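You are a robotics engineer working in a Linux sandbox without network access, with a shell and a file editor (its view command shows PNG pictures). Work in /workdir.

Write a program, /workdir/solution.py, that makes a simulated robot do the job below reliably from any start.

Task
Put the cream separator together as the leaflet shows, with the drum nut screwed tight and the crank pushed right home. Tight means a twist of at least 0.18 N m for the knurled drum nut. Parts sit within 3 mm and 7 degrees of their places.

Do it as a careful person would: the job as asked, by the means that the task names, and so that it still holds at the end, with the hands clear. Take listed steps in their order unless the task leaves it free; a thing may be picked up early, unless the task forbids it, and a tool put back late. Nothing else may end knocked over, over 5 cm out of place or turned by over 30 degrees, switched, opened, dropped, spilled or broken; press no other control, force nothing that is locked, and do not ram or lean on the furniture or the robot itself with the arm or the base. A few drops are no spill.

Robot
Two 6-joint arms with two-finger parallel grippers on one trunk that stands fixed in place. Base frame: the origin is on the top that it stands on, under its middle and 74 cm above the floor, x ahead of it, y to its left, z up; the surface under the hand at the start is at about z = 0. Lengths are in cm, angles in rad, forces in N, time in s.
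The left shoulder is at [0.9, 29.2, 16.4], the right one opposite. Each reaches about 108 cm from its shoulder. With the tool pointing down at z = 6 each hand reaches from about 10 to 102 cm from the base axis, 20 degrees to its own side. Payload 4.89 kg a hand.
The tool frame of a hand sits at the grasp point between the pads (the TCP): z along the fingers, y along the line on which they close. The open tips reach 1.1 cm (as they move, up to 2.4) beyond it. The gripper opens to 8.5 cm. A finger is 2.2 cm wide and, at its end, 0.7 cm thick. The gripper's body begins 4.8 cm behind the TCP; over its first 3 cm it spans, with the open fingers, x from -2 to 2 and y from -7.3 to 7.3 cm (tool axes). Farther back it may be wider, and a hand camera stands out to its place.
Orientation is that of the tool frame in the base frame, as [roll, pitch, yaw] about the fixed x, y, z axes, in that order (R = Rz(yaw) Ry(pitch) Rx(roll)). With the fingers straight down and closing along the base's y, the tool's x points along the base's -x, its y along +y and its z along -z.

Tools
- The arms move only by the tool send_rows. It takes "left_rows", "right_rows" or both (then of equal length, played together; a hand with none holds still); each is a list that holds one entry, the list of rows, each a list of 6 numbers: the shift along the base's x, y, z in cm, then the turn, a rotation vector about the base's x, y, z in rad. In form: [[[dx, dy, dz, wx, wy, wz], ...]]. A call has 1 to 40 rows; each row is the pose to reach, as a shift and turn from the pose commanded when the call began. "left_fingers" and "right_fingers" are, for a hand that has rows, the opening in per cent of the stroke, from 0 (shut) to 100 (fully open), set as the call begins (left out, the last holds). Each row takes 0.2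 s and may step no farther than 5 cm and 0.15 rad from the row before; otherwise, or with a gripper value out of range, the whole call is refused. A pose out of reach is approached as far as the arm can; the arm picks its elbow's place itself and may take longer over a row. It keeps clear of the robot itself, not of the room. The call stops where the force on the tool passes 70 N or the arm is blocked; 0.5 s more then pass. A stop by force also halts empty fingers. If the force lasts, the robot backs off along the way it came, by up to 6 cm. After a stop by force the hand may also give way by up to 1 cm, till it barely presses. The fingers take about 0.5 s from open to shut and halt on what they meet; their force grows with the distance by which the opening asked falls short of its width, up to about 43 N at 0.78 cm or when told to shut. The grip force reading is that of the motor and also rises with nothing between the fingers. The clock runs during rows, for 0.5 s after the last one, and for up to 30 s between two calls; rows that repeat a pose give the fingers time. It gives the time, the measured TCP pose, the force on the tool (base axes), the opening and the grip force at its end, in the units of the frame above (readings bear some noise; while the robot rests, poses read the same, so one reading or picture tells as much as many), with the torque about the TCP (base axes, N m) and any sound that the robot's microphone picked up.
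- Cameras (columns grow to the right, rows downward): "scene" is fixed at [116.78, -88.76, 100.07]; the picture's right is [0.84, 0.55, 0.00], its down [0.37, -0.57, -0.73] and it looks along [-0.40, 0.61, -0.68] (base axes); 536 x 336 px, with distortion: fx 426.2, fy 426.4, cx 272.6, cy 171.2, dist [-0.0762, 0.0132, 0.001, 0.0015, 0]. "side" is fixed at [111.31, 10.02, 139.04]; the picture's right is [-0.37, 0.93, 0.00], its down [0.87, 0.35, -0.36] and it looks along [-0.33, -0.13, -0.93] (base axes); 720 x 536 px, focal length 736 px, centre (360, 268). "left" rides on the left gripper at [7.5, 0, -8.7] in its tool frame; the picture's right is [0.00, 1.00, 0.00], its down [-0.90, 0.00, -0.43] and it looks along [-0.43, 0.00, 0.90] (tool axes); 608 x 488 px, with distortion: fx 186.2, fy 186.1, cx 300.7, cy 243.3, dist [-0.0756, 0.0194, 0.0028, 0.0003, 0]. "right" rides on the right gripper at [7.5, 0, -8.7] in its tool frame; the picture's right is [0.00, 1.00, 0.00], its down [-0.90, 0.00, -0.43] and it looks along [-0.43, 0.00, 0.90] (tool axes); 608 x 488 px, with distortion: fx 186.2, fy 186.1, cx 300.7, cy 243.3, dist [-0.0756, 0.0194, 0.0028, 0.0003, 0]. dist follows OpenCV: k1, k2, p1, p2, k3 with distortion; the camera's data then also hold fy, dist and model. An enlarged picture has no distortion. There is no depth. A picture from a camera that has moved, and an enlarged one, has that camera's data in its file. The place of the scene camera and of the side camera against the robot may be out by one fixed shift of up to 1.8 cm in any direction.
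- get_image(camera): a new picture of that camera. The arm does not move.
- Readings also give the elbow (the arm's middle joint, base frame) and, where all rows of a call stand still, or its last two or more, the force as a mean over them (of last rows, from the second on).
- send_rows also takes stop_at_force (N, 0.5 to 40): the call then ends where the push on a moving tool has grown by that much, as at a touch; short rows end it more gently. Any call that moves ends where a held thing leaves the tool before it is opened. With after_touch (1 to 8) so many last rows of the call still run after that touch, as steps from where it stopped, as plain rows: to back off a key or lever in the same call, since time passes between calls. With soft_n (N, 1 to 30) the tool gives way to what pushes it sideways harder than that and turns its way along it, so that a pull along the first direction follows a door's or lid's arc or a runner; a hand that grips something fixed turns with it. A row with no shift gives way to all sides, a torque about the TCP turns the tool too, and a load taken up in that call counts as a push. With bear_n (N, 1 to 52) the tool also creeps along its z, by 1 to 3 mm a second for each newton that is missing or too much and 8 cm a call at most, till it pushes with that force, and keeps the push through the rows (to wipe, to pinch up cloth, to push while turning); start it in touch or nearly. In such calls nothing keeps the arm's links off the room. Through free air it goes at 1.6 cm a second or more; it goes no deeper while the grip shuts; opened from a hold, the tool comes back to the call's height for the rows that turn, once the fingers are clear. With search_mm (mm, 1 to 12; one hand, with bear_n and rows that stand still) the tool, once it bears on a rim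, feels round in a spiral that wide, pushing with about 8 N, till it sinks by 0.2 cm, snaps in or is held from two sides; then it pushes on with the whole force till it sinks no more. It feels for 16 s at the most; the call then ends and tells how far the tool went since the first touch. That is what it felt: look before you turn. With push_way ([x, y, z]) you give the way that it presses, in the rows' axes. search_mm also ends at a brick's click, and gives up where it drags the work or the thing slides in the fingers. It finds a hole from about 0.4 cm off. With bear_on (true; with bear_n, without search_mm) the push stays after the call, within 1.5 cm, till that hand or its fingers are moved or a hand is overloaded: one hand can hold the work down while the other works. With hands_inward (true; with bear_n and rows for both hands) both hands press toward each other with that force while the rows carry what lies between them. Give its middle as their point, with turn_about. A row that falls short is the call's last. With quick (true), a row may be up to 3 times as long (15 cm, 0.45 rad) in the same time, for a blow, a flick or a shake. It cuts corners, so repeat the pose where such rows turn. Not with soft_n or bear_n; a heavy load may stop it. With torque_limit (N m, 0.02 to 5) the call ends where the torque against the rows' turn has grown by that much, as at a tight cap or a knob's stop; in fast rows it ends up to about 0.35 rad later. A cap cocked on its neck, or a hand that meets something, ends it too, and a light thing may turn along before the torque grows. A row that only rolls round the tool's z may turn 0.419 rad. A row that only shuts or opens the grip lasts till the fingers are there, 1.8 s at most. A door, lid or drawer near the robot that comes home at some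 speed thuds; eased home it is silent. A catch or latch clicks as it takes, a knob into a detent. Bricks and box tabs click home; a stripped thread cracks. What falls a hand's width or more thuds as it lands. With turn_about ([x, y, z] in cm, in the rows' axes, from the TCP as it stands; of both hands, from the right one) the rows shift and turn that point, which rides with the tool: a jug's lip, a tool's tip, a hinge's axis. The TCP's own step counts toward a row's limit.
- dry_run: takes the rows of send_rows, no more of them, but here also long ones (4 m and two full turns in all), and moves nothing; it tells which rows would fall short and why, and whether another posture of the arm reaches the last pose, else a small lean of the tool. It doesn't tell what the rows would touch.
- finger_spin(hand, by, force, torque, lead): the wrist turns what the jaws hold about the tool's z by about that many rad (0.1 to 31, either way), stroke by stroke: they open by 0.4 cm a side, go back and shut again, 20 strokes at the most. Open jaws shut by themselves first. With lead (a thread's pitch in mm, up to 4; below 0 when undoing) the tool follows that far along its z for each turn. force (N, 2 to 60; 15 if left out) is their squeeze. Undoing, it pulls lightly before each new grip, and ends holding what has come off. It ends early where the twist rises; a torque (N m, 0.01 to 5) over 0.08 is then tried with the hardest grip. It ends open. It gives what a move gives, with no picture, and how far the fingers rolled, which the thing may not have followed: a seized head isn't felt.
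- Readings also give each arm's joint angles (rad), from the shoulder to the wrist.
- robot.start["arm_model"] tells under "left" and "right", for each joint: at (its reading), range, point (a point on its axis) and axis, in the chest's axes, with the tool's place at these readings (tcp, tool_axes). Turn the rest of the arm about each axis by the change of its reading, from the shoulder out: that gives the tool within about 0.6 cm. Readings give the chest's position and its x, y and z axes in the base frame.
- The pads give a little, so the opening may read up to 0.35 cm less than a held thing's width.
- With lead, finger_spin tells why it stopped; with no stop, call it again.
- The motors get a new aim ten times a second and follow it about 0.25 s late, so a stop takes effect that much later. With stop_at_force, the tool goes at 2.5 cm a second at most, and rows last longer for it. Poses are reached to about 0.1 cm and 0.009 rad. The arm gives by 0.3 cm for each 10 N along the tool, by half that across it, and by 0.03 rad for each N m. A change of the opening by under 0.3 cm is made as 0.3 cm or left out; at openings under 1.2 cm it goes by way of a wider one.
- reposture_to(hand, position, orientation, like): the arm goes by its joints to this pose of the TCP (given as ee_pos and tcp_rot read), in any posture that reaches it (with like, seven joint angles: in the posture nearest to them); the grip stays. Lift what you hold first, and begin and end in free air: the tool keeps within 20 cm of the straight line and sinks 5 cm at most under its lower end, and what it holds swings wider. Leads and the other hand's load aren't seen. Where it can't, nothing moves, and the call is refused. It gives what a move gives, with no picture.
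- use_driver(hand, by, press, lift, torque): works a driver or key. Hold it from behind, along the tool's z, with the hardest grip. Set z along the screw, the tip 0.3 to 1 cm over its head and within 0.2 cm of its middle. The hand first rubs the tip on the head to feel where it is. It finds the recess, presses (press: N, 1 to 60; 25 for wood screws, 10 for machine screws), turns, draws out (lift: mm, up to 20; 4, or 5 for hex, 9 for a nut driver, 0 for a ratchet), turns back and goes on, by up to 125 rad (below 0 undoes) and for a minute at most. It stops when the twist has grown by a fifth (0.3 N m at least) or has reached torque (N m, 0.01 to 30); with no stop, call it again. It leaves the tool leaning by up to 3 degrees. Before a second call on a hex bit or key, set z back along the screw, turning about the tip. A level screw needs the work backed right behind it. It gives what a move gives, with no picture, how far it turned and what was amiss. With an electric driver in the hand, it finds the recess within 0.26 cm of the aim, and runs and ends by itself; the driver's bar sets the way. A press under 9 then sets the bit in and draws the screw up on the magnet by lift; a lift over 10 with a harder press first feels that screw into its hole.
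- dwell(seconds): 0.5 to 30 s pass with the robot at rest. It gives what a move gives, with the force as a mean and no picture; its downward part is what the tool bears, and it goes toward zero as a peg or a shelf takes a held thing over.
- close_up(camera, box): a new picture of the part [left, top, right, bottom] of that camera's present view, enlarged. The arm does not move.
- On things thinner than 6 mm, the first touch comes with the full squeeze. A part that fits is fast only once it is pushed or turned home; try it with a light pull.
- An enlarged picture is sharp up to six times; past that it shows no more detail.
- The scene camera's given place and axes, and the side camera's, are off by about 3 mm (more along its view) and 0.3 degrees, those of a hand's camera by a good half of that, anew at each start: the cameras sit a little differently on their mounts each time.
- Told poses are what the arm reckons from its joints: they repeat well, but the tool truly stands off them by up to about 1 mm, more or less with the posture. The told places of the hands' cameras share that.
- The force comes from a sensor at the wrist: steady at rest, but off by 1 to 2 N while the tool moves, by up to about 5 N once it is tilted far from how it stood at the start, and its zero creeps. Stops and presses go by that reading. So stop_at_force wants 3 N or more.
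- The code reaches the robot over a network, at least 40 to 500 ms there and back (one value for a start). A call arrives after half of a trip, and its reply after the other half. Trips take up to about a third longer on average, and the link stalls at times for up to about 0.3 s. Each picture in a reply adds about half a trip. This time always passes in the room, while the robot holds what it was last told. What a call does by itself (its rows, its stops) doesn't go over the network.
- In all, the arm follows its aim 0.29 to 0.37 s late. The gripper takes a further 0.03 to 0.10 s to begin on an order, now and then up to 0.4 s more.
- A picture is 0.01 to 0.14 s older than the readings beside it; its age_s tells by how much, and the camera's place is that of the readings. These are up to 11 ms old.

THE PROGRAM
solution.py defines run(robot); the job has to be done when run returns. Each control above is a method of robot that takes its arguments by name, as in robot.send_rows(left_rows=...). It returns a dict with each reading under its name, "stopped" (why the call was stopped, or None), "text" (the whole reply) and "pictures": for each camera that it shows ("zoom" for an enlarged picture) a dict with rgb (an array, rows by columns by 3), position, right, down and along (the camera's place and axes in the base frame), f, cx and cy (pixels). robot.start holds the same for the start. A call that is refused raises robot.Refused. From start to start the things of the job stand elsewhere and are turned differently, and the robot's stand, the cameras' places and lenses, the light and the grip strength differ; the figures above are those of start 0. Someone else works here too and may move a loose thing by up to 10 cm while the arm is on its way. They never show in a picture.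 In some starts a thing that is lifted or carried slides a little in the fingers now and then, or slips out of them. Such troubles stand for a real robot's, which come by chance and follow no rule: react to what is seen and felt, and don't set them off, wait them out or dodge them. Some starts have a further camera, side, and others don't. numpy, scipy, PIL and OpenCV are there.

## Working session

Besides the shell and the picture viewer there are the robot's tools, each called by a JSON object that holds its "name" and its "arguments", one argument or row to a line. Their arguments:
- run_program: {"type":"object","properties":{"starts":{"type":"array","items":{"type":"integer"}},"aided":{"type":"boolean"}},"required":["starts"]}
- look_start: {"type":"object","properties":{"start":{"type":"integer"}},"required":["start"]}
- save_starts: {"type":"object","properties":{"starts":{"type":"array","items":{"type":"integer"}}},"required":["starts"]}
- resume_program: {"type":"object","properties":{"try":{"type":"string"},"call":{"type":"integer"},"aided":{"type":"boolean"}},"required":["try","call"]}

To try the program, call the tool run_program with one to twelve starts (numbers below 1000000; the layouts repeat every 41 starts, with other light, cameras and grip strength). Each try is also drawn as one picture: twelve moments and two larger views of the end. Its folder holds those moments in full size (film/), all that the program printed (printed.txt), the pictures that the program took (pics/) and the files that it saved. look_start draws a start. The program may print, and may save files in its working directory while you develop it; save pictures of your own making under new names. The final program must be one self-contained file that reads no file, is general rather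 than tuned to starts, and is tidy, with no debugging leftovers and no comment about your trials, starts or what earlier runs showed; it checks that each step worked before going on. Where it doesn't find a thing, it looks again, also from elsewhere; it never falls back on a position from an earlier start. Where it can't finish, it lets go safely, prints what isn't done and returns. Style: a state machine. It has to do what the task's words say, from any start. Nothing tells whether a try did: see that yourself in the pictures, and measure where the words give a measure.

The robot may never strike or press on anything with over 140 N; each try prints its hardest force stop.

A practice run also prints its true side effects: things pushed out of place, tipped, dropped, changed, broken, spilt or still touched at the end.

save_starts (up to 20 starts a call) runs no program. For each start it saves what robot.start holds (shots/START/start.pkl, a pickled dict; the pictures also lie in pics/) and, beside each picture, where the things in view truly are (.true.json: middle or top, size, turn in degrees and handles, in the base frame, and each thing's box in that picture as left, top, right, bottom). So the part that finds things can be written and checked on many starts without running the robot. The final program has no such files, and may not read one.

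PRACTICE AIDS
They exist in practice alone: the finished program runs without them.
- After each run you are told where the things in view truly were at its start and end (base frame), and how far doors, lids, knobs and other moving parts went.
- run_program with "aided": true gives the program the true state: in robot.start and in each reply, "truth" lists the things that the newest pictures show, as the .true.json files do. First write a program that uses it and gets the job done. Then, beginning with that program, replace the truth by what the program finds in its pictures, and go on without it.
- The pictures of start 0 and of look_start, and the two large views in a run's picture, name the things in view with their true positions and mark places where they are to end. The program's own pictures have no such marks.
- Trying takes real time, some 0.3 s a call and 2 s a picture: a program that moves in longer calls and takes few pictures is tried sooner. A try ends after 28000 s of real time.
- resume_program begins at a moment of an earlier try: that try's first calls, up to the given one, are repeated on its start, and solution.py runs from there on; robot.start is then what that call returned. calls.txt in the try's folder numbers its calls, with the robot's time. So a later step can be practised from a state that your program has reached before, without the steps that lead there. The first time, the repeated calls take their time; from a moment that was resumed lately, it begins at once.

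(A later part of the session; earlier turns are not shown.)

{"name": "run_program", "arguments": {
  "starts": [0,13,23],
  "aided": true
}}

```text
start 0: the program ran to its end; ended at 183 s after 90 calls; force stops 0; side effects: separator leaflet is still touched; picture: runs/009_start0/film.png
truly, at the start (base frame, cm): separator stand middle [50.5, 7.9, 5.2], turned -86.0 degrees; drum bottom middle [29.4, -34.7, 4.9], turned 5.0 degrees; drum seal middle [39.4, -30.2, 1.9], turned 90.0 degrees; milk distributor middle [39.4, -21.8, 3.1], turned 90.0 degrees; cone disc middle [69.4, -41.7, 1.3], turned -25.0 degrees; cone disc middle [64.6, -30.2, 2.5], turned 90.0 degrees; cone disc middle [64.6, -21.8, 2.5], turned 90.0 degrees; cone disc middle [63.3, -3.6, 0.8], turned 178.0 degrees; cone disc middle [60.8, -42.4, 1.6], turned 70.0 degrees; cone disc middle [56.2, -30.2, 2.5], turned 90.0 degrees; cone disc middle [56.2, -21.8, 2.5], turned 90.0 degrees; brass cone middle [66.8, 5.6, 1.1], turned 143.0 degrees; drum hood middle [39.4, -13.4, 4.0], turned 90.0 degrees; milk float middle [47.5, -27.5, 1.8], turned -82.0 degrees; milk stopper middle [47.8, -21.8, 4.6], turned 90.0 degrees; separator crank middle [47.9, -13.5, 1.8], turned 90.0 degrees
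truly, at the end (base frame, cm): separator stand middle [50.5, 7.9, 5.2], turned -86.0 degrees; drum bottom middle [29.4, -34.7, 4.9], turned 5.0 degrees; drum seal middle [39.4, -30.2, 1.9], turned 90.0 degrees; milk distributor middle [39.4, -21.8, 3.1], turned 90.0 degrees; cone disc middle [69.4, -41.7, 1.3], turned -25.0 degrees; cone disc middle [64.6, -30.2, 2.5], turned 90.0 degrees; cone disc middle [64.6, -21.8, 2.5], turned 90.0 degrees; cone disc middle [63.3, -3.6, 0.8], turned 178.0 degrees; cone disc middle [60.8, -42.4, 1.6], turned 70.0 degrees; cone disc middle [56.2, -30.2, 2.5], turned 90.0 degrees; cone disc middle [56.2, -21.8, 2.5], turned 90.0 degrees; brass cone middle [66.8, 5.6, 1.1], turned 143.0 degrees; drum hood middle [39.4, -13.4, 4.0], turned 90.0 degrees; milk float middle [47.5, -27.5, 1.8], turned -82.0 degrees; milk stopper middle [47.8, -21.8, 4.6], turned 90.0 degrees; separator crank middle [47.9, -13.5, 1.8], turned 90.0 degrees
chamber grip t 12.8 left [38.78, 24.52, 4.71] [-3.141, 0.002, -3.14] F [0.07, -0.24, 0.89] T [0.07, 0.01, 0.0] w 5.81 42.0 cmd [38.82 24.56  4.66] 
lifted t 15.8 left [38.75, 24.51, 22.03] [-3.141, 0.002, -3.14] F [-0.41, 0.02, 0.03] T [0.03, 0.03, 0.0] w 5.81 42.6 cmd [38.82 24.56 22.  ] 
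tank grip t 49.0 left [42.35, 31.88, 7.86] [3.121, 0.002, 3.14] F [-0.23, 0.76, 4.97] T [0.72, 0.06, 0.02] w 0.45 39.4 cmd [42.34 31.84  7.61] 
lifted t 51.9 left [42.27, 31.79, 22.01] [-3.138, 0.0, 3.138] F [-0.15, -0.17, -0.69] T [-0.05, 0.06, -0.01] w 0.32 38.0 cmd [42.34 31.84 22.  ] 
 t 71.5 left [42.31, 31.8, 8.64] [3.136, 0.002, 3.138] F [0.4, -0.1, -0.3] T [0.06, 0.05, -0.02] w 0.32 37.7 cmd [42.31 31.8   8.64] STOP
cream grip t 83.4 left [55.02, 28.39, 8.07] [-3.136, -0.002, -3.138] F [0.02, 0.01, 1.37] T [0.1, 0.12, 0.0] w 4.87 42.9 cmd [54.95 28.39  8.04] 
lifted t 86.0 left [54.94, 28.39, 22.05] [-3.136, -0.002, -3.138] F [-0.21, -0.08, -0.06] T [0.01, 0.01, -0.02] w 4.87 42.9 cmd [54.95 28.39 22.  ] 
steel grip t 119.8 left [66.88, 35.45, 7.51] [-3.136, 0.0, -1.567] F [-0.04, -0.08, 3.0] T [-0.01, 0.21, 0.01] w 8.01 42.6 cmd [66.9  35.45  7.4 ] 
lifted t 122.6 left [66.85, 35.47, 22.01] [-3.136, 0.0, -1.567] F [0.12, -0.06, -0.07] T [0.06, 0.07, -0.02] w 8.01 42.9 cmd [66.9  35.45 22.  ] 
220.22933340072632

start 13: the program ran to its end; ended at 125 s after 70 calls; force stops 0; side effects: separator leaflet is still touched; picture: runs/009_start13/film.png
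truly, at the start (base frame, cm): separator stand middle [44.0, 12.1, 5.2], turned 90.0 degrees; drum bottom middle [22.6, -22.3, 4.9], turned 135.0 degrees; drum seal middle [34.4, -25.2, 1.9], turned 90.0 degrees; milk distributor middle [34.4, -16.8, 3.1], turned 90.0 degrees; cone disc middle [63.9, -33.6, 1.6], turned -144.0 degrees; cone disc middle [59.6, -25.2, 2.5], turned 90.0 degrees; cone disc middle [59.6, -16.8, 2.5], turned 90.0 degrees; cone disc middle [61.6, -2.5, 1.3], turned -173.0 degrees; cone disc middle [51.2, -33.6, 2.5], turned 90.0 degrees; cone disc middle [51.2, -25.2, 2.5], turned 90.0 degrees; cone disc middle [51.2, -16.8, 2.5], turned 90.0 degrees; brass cone middle [55.9, 7.1, 1.1], turned 17.0 degrees; drum hood middle [34.4, -8.4, 4.0], turned 90.0 degrees; milk float middle [42.8, -25.2, 1.8], turned 90.0 degrees; milk stopper middle [42.8, -16.8, 4.6], turned 90.0 degrees; separator crank middle [42.9, -8.5, 1.8], turned 90.0 degrees
truly, at the end (base frame, cm): separator stand middle [44.0, 12.1, 5.2], turned 90.0 degrees; drum bottom middle [22.6, -22.3, 4.9], turned 135.0 degrees; drum seal middle [39.5, -23.1, 1.9], turned -60.0 degrees; milk distributor middle [34.4, -16.8, 3.1], turned 90.0 degrees; cone disc middle [63.9, -33.6, 1.6], turned -144.0 degrees; cone disc middle [59.6, -25.2, 2.5], turned 90.0 degrees; cone disc middle [59.6, -16.8, 2.5], turned 90.0 degrees; cone disc middle [61.6, -2.5, 1.3], turned -173.0 degrees; cone disc middle [51.2, -33.6, 2.5], turned 90.0 degrees; cone disc middle [51.2, -25.2, 2.5], turned 90.0 degrees; cone disc middle [51.2, -16.8, 2.5], turned 90.0 degrees; brass cone middle [55.9, 7.1, 1.1], turned 17.0 degrees; drum hood middle [34.4, -8.4, 4.0], turned 90.0 degrees; milk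 float middle [43.0, -24.7, 1.8], turned 97.0 degrees; milk stopper middle [42.8, -17.1, 4.6], turned 90.0 degrees; separator crank middle [42.9, -8.7, 1.8], turned 90.0 degrees
drum seal grip t 12.2 right [34.39, -25.22, 3.19] [-3.141, 0.0, -3.14] F [-0.51, -0.57, 0.2] T [0.06, -0.04, 0.01] w 6.08 20.7 cmd [ 34.4  -25.2    3.17] 
lifted t 13.2 right [34.34, -25.21, 7.16] [-3.141, 0.002, -3.14] F [-0.4, -0.6, -1.1] T [0.09, -0.04, -0.02] w 5.16 0.1 cmd [ 34.34 -25.21   7.16] STOP
     > stopped in row 3 (right hand): the held thing left the tool; the commanded pose is now the measured one
drum seal grip t 22.3 right [34.4, -25.18, 3.18] [-3.141, 0.002, -3.14] F [-0.58, -0.5, 0.4] T [0.11, -0.05, -0.01] w 6.08 27.1 cmd [ 34.4  -25.2    3.17] 
lifted t 23.4 right [34.41, -25.2, 7.17] [3.136, 0.0, -3.14] F [-0.6, -0.1, -0.3] T [-0.01, -0.11, -0.03] w 0.0 19.4 cmd [ 34.41 -25.2    7.17] STOP
     > stopped in row 3 (right hand): the held thing left the tool; the commanded pose is now the measured one
milk float grip t 32.8 right [42.84, -25.15, 4.62] [-3.141, 0.0, -3.14] F [-0.86, -0.08, 5.37] T [0.03, -0.07, 0.01] w 1.2 27.2 cmd [ 42.8  -25.2    4.42] 
lifted t 35.8 right [42.78, -25.21, 22.01] [-3.14, 0.0, -3.14] F [-0.52, -0.62, -0.34] T [0.04, 0.02, 0.0] w 1.2 27.2 cmd [ 42.8 -25.2  22. ] 
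 t 56.2 right [42.75, -25.17, 4.59] [-3.138, 0.003, -3.141] F [-0.1, 0.0, 0.9] T [0.01, -0.04, -0.01] w 1.2 26.5 cmd [ 42.75 -25.17   4.59] STOP
milk stopper grip t 67.2 right [42.84, -16.82, 9.56] [3.141, 0.0, 3.142] F [-0.33, -0.25, 0.5] T [-0.01, -0.03, -0.01] w 3.4 26.8 cmd [ 42.8  -16.8    9.51] 
lifted t 69.8 right [42.8, -16.83, 22.04] [3.141, -0.002, 3.142] F [-0.65, -0.3, -0.4] T [0.03, -0.09, -0.03] w 3.4 26.2 cmd [ 42.8 -16.8  22. ] 
separator crank grip t 99.4 right [42.92, -10.08, 3.65] [3.14, -0.002, 3.141] F [0.0, -0.78, 0.4] T [0.13, -0.01, 0.0] w 0.88 26.4 cmd [ 42.9  -10.05   3.62] 
lifted t 102.5 right [42.89, -10.08, 21.99] [3.142, 0.0, 3.141] F [-0.69, -0.64, -1.13] T [0.08, -0.11, -0.03] w 0.88 26.4 cmd [ 42.9  -10.05  22.  ] 
231.83187222480774

start 23: the program ran to its end; ended at 117 s after 56 calls; force stops 0; side effects: none; picture: runs/009_start23/film.png
truly, at the start (base frame, cm): separator stand middle [53.5, 10.0, 5.2], turned 32.0 degrees; drum bottom middle [32.0, -26.5, 4.9], turned 155.0 degrees; drum seal middle [44.4, -25.2, 1.9], turned 90.0 degrees; milk distributor middle [44.4, -16.8, 3.1], turned 90.0 degrees; cone disc middle [67.4, -36.6, 1.6], turned 7.0 degrees; cone disc middle [69.6, -25.2, 2.5], turned 90.0 degrees; cone disc middle [69.6, -16.8, 2.5], turned 90.0 degrees; cone disc middle [69.8, -1.7, 1.2], turned 117.0 degrees; cone disc middle [57.5, -36.2, 1.6], turned 97.0 degrees; cone disc middle [61.2, -25.2, 2.5], turned 90.0 degrees; cone disc middle [61.2, -16.8, 2.5], turned 90.0 degrees; brass cone middle [61.2, -8.4, 2.8], turned 90.0 degrees; drum hood middle [44.4, -8.4, 4.0], turned 90.0 degrees; milk float middle [52.8, -25.2, 1.8], turned 90.0 degrees; milk stopper middle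 [52.8, -16.8, 4.6], turned 90.0 degrees; separator crank middle [52.9, -8.5, 1.8], turned 90.0 degrees
truly, at the end (base frame, cm): separator stand middle [53.5, 10.0, 5.2], turned 32.0 degrees; drum bottom middle [32.0, -26.5, 4.9], turned 155.0 degrees; drum seal middle [44.4, -25.2, 1.9], turned 90.0 degrees; milk distributor middle [44.4, -16.8, 3.1], turned 90.0 degrees; cone disc middle [67.4, -36.6, 1.6], turned 7.0 degrees; cone disc middle [69.6, -25.2, 2.5], turned 90.0 degrees; cone disc middle [69.6, -16.8, 2.5], turned 90.0 degrees; cone disc middle [69.8, -1.7, 1.2], turned 117.0 degrees; cone disc middle [57.5, -36.2, 1.6], turned 97.0 degrees; cone disc middle [61.2, -25.2, 2.5], turned 90.0 degrees; cone disc middle [61.2, -16.8, 2.5], turned 90.0 degrees; brass cone middle [61.2, -8.4, 2.8], turned 90.0 degrees; drum hood middle [44.4, -8.4, 4.0], turned 90.0 degrees; milk float middle [52.8, -25.2, 1.8], turned 90.0 degrees; milk stopper middle [52.8, -16.8, 4.6], turned 90.0 degrees; separator crank middle [52.9, -8.5, 1.8], turned 90.0 degrees
milk distributor grip t 13.7 right [44.43, -16.82, 6.5] [-3.141, -0.002, 3.14] F [0.18, 0.17, 0.02] T [-0.05, 0.0, -0.02] w 1.72 21.8 cmd [ 44.4  -16.8    6.52] 
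lifted t 16.6 right [44.39, -16.82, 21.95] [-3.141, -0.002, 3.14] F [-0.51, 0.01, -0.47] T [-0.03, -0.05, -0.04] w 1.72 21.4 cmd [ 44.4 -16.8  22. ] 
brass cone grip t 52.3 right [61.22, -8.41, 5.61] [3.142, 0.002, 3.141] F [-0.03, 0.41, -0.16] T [-0.08, 0.01, -0.02] w 2.12 22.0 cmd [61.2  -8.4   5.61] 
lifted t 55.6 right [61.18, -8.44, 21.98] [3.142, 0.002, 3.141] F [0.17, 0.04, -0.64] T [-0.04, 0.03, -0.03] w 2.12 21.8 cmd [61.2 -8.4 22. ] 
drum hood grip t 90.0 right [44.39, -8.4, 8.68] [3.14, -0.001, -3.138] F [0.1, -0.52, 0.24] T [0.03, -0.01, -0.02] w 3.0 22.2 cmd [44.4  -8.4   8.65] 
lifted t 92.7 right [44.35, -8.4, 22.0] [3.14, -0.001, -3.138] F [0.06, 0.11, -1.34] T [-0.05, 0.07, -0.04] w 3.0 22.1 cmd [44.4 -8.4 22. ] 
144.11260890960693
```

```bash
cd /workdir; for R in $(ls -d runs/* | tail -3); do echo $R; cut -c1-150 $R/printed.txt; ls $R/pics/*zoom.png | wc -l; done
```

```text
runs/009_start0
chamber grip t 12.8 left [38.78, 24.52, 4.71] [-3.141, 0.002, -3.14] F [0.07, -0.24, 0.89] T [0.07, 0.01, 0.0] w 5.81 42.0 cmd [38.82 24.56  4.66] 
lifted t 15.8 left [38.75, 24.51, 22.03] [-3.141, 0.002, -3.14] F [-0.41, 0.02, 0.03] T [0.03, 0.03, 0.0] w 5.81 42.6 cmd [38.82 24.56 22.  ] 
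tank grip t 49.0 left [42.35, 31.88, 7.86] [3.121, 0.002, 3.14] F [-0.23, 0.76, 4.97] T [0.72, 0.06, 0.02] w 0.45 39.4 cmd [42.34 31.84  7.61] 
lifted t 51.9 left [42.27, 31.79, 22.01] [-3.138, 0.0, 3.138] F [-0.15, -0.17, -0.69] T [-0.05, 0.06, -0.01] w 0.32 38.0 cmd [42.34 31.84 22.  ] 
 t 71.5 left [42.31, 31.8, 8.64] [3.136, 0.002, 3.138] F [0.4, -0.1, -0.3] T [0.06, 0.05, -0.02] w 0.32 37.7 cmd [42.31 31.8   8.64] STOP
cream grip t 83.4 left [55.02, 28.39, 8.07] [-3.136, -0.002, -3.138] F [0.02, 0.01, 1.37] T [0.1, 0.12, 0.0] w 4.87 42.9 cmd [54.95 28.39  8.04] 
lifted t 86.0 left [54.94, 28.39, 22.05] [-3.136, -0.002, -3.138] F [-0.21, -0.08, -0.06] T [0.01, 0.01, -0.02] w 4.87 42.9 cmd [54.95 28.39 22.  ] 
steel grip t 119.8 left [66.88, 35.45, 7.51] [-3.136, 0.0, -1.567] F [-0.04, -0.08, 3.0] T [-0.01, 0.21, 0.01] w 8.01 42.6 cmd [66.9  35.45  7.4 ] 
lifted t 122.6 left [66.85, 35.47, 22.01] [-3.136, 0.0, -1.567] F [0.12, -0.06, -0.07] T [0.06, 0.07, -0.02] w 8.01 42.9 cmd [66.9  35.45 22.  ] 
220.22933340072632
22
runs/009_start13
drum seal grip t 12.2 right [34.39, -25.22, 3.19] [-3.141, 0.0, -3.14] F [-0.51, -0.57, 0.2] T [0.06, -0.04, 0.01] w 6.08 20.7 cmd [ 34.4  -25.2    3.
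lifted t 13.2 right [34.34, -25.21, 7.16] [-3.141, 0.002, -3.14] F [-0.4, -0.6, -1.1] T [0.09, -0.04, -0.02] w 5.16 0.1 cmd [ 34.34 -25.21   7.16] STO
     > stopped in row 3 (right hand): the held thing left the tool; the commanded pose is now the measured one
drum seal grip t 22.3 right [34.4, -25.18, 3.18] [-3.141, 0.002, -3.14] F [-0.58, -0.5, 0.4] T [0.11, -0.05, -0.01] w 6.08 27.1 cmd [ 34.4  -25.2    3
lifted t 23.4 right [34.41, -25.2, 7.17] [3.136, 0.0, -3.14] F [-0.6, -0.1, -0.3] T [-0.01, -0.11, -0.03] w 0.0 19.4 cmd [ 34.41 -25.2    7.17] STOP
     > stopped in row 3 (right hand): the held thing left the tool; the commanded pose is now the measured one
milk float grip t 32.8 right [42.84, -25.15, 4.62] [-3.141, 0.0, -3.14] F [-0.86, -0.08, 5.37] T [0.03, -0.07, 0.01] w 1.2 27.2 cmd [ 42.8  -25.2    4
lifted t 35.8 right [42.78, -25.21, 22.01] [-3.14, 0.0, -3.14] F [-0.52, -0.62, -0.34] T [0.04, 0.02, 0.0] w 1.2 27.2 cmd [ 42.8 -25.2  22. ] 
 t 56.2 right [42.75, -25.17, 4.59] [-3.138, 0.003, -3.141] F [-0.1, 0.0, 0.9] T [0.01, -0.04, -0.01] w 1.2 26.5 cmd [ 42.75 -25.17   4.59] STOP
milk stopper grip t 67.2 right [42.84, -16.82, 9.56] [3.141, 0.0, 3.142] F [-0.33, -0.25, 0.5] T [-0.01, -0.03, -0.01] w 3.4 26.8 cmd [ 42.8  -16.8   
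lifted t 69.8 right [42.8, -16.83, 22.04] [3.141, -0.002, 3.142] F [-0.65, -0.3, -0.4] T [0.03, -0.09, -0.03] w 3.4 26.2 cmd [ 42.8 -16.8  22. ] 
separator crank grip t 99.4 right [42.92, -10.08, 3.65] [3.14, -0.002, 3.141] F [0.0, -0.78, 0.4] T [0.13, -0.01, 0.0] w 0.88 26.4 cmd [ 42.9  -10.05 
lifted t 102.5 right [42.89, -10.08, 21.99] [3.142, 0.0, 3.141] F [-0.69, -0.64, -1.13] T [0.08, -0.11, -0.03] w 0.88 26.4 cmd [ 42.9  -10.05  22.  ] 
231.83187222480774
14
runs/009_start23
milk distributor grip t 13.7 right [44.43, -16.82, 6.5] [-3.141, -0.002, 3.14] F [0.18, 0.17, 0.02] T [-0.05, 0.0, -0.02] w 1.72 21.8 cmd [ 44.4  -16.
lifted t 16.6 right [44.39, -16.82, 21.95] [-3.141, -0.002, 3.14] F [-0.51, 0.01, -0.47] T [-0.03, -0.05, -0.04] w 1.72 21.4 cmd [ 44.4 -16.8  22. ] 
brass cone grip t 52.3 right [61.22, -8.41, 5.61] [3.142, 0.002, 3.141] F [-0.03, 0.41, -0.16] T [-0.08, 0.01, -0.02] w 2.12 22.0 cmd [61.2  -8.4   5.
lifted t 55.6 right [61.18, -8.44, 21.98] [3.142, 0.002, 3.141] F [0.17, 0.04, -0.64] T [-0.04, 0.03, -0.03] w 2.12 21.8 cmd [61.2 -8.4 22. ] 
drum hood grip t 90.0 right [44.39, -8.4, 8.68] [3.14, -0.001, -3.138] F [0.1, -0.52, 0.24] T [0.03, -0.01, -0.02] w 3.0 22.2 cmd [44.4  -8.4   8.65] 
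lifted t 92.7 right [44.35, -8.4, 22.0] [3.14, -0.001, -3.138] F [0.06, 0.11, -1.34] T [-0.05, 0.07, -0.04] w 3.0 22.1 cmd [44.4 -8.4 22. ] 
144.11260890960693
12
```

```bash
cd /workdir; ls runs/009_start13/film; python3 - <<'E'
import cv2,numpy as np
a=cv2.imread('runs/009_start0/film.png')[600:,:]; b=cv2.imread('runs/009_start13/film.png')[600:,:]
cv2.imwrite('pics/m.png',np.vstack([a,b]))
E
F=(runs/009_start0/pics/*zoom.png); python3 dev/ut.py pics/m2.png 3 1 ${F[@]:1:3} ${F[@]:5:3} ${F[@]:9:3} ${F[@]:13:3}
```

```text
00_0s.png
01_12s.png
02_23s.png
03_31s.png
04_46s.png
05_58s.png
06_74s.png
07_85s.png
08_97s.png
09_103s.png
10_118s.png
11_125s.png
```

View /workdir/pics/m.png

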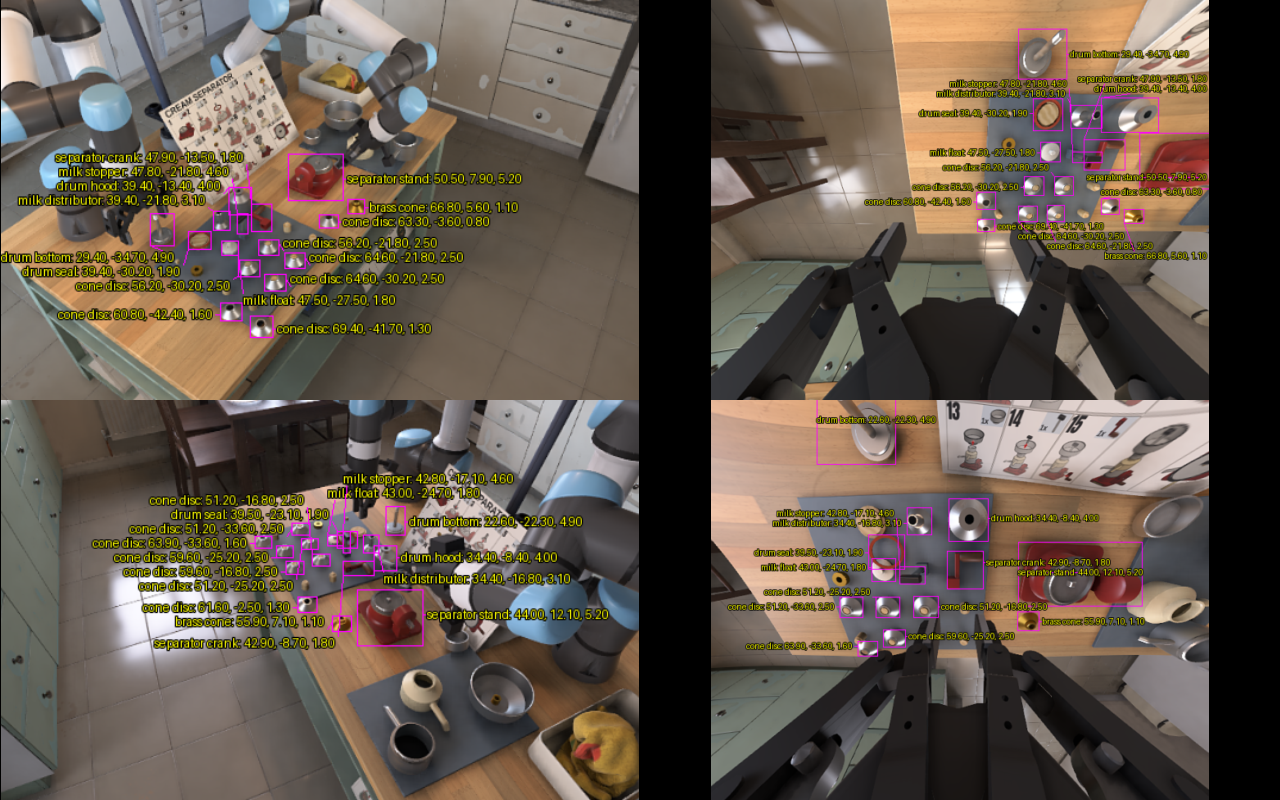

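View /workdir/pics/m2.png

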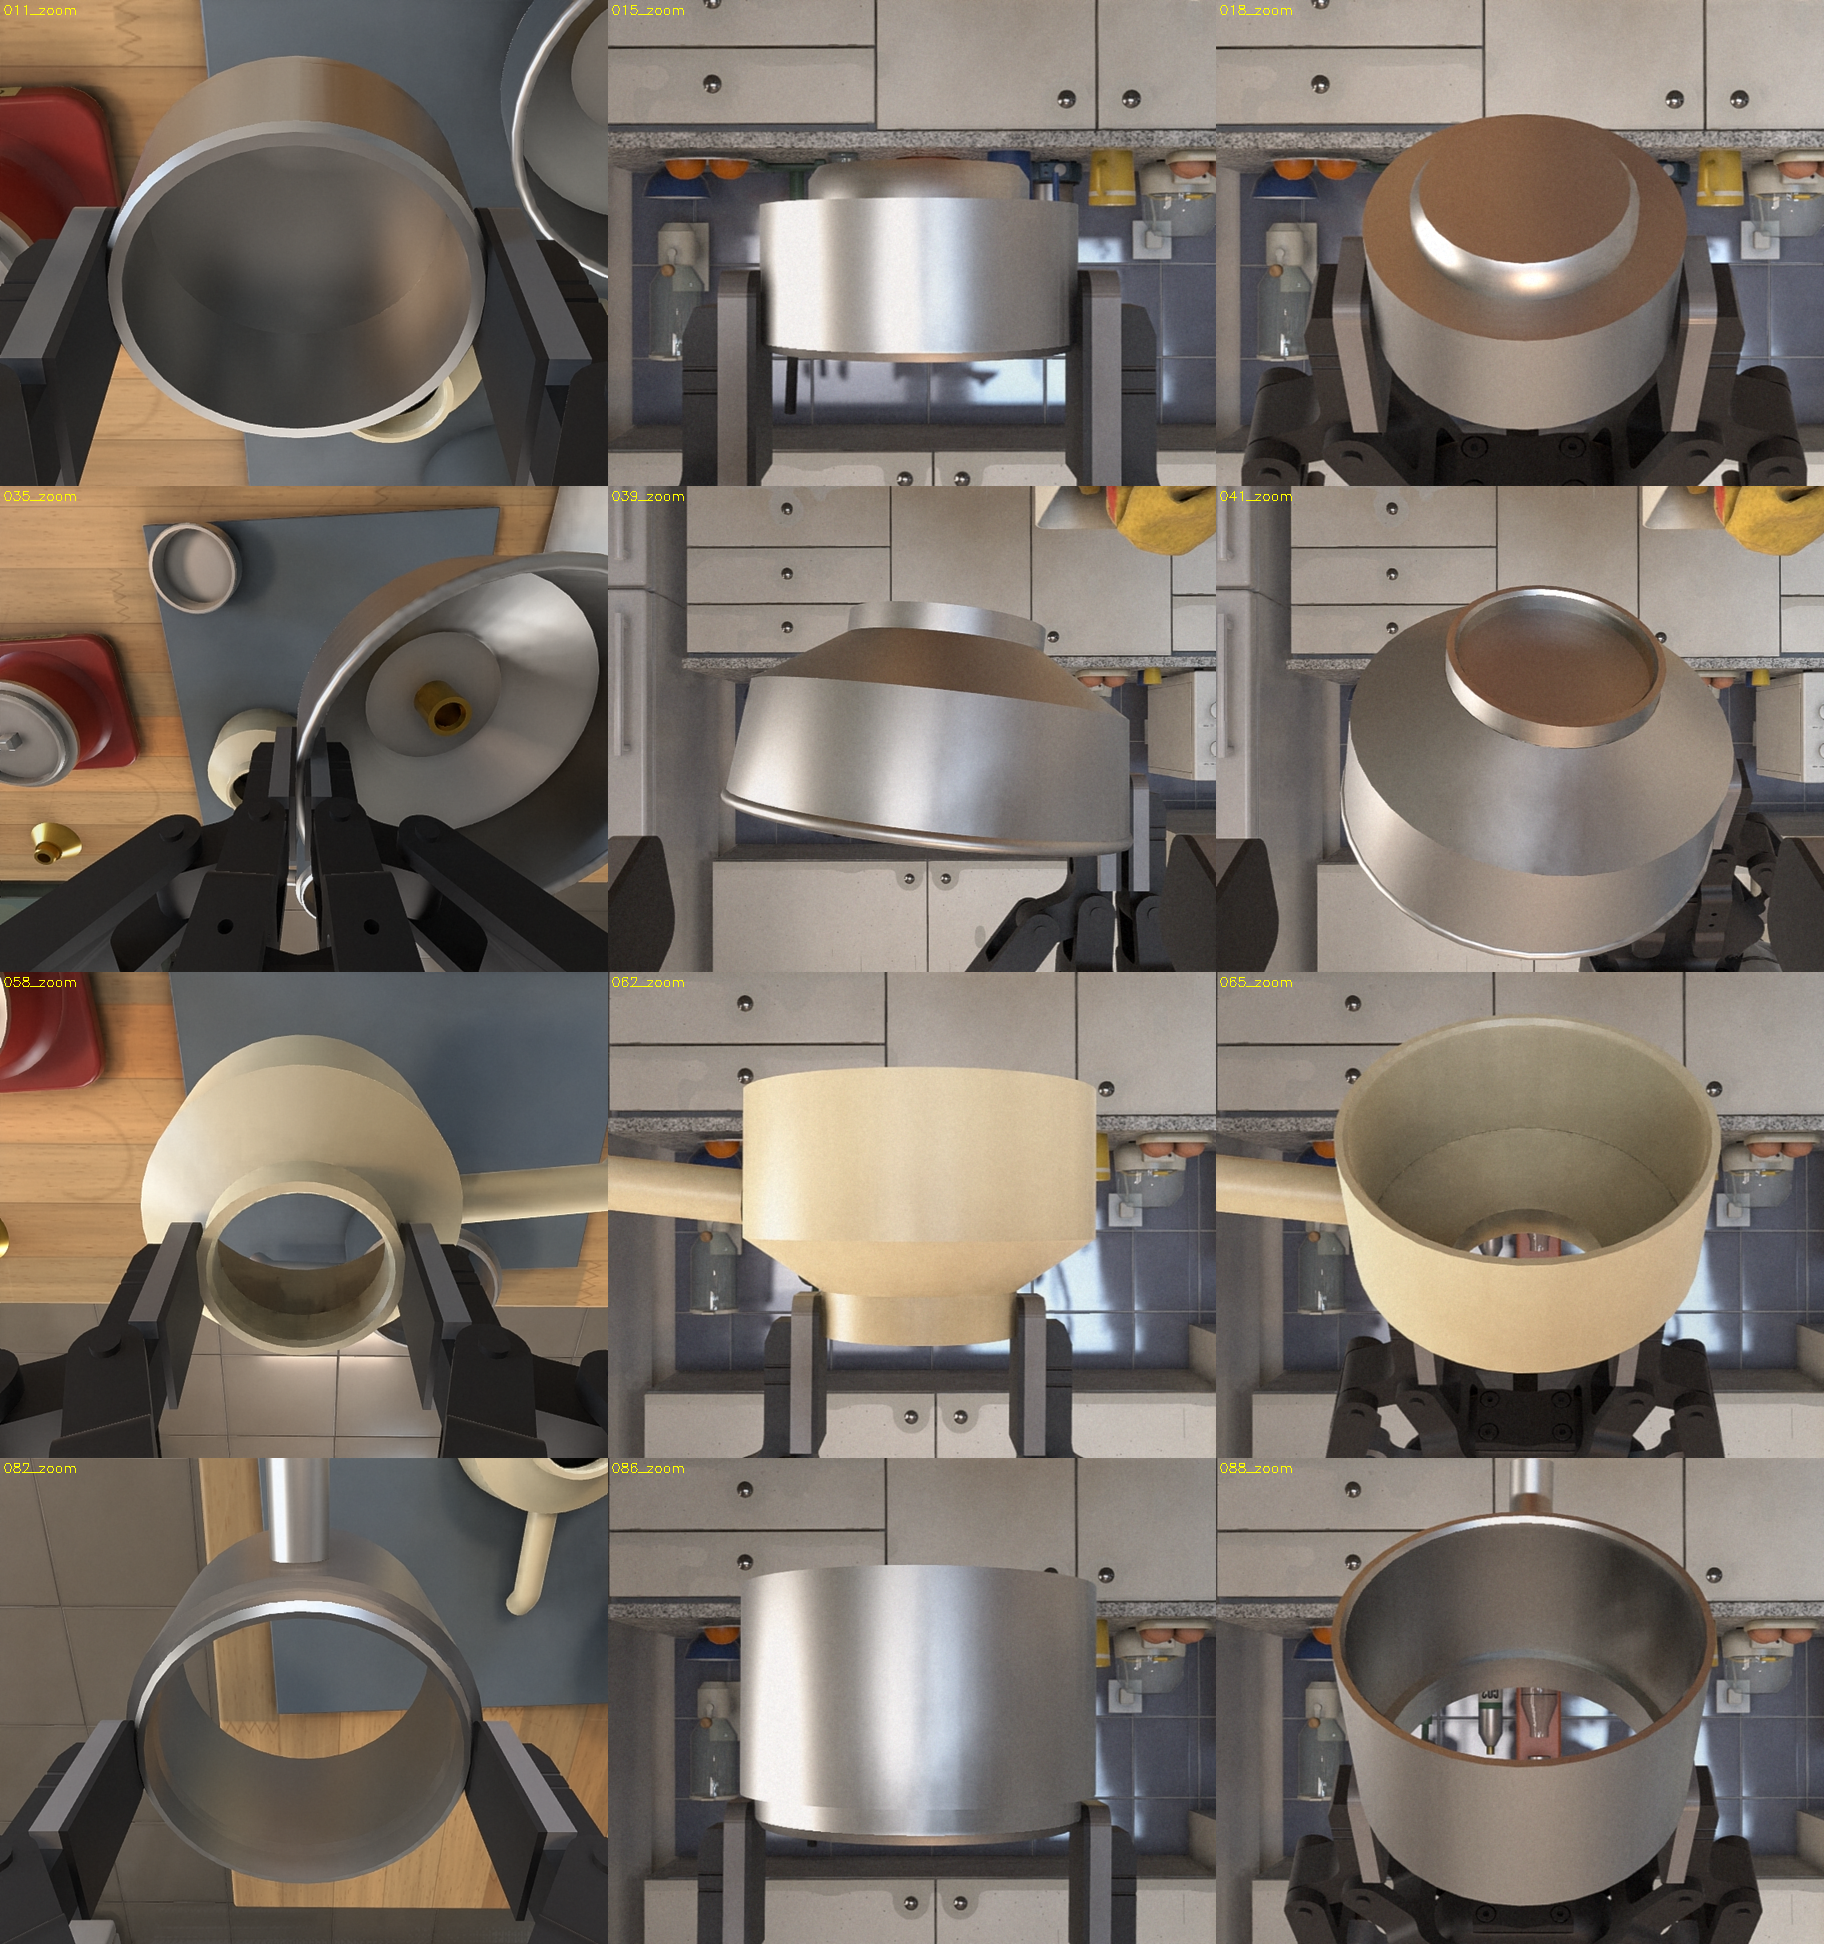

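```bash
cd /workdir; F=(runs/009_start0/pics/*zoom.png); G=(runs/009_start13/pics/*zoom.png); H=(runs/009_start23/pics/*zoom.png); python3 dev/ut.py pics/m.png 3 1 ${F[@]:16:6} ${G[@]:0:1} ${G[@]:4:1} ${G[@]:8:1} ${G[@]:11:3};  python3 dev/ut.py pics/m2.png 3 1 ${H[@]:1:3} ${H[@]:5:3} ${H[@]:9:3}
```

```text
(no output)
```

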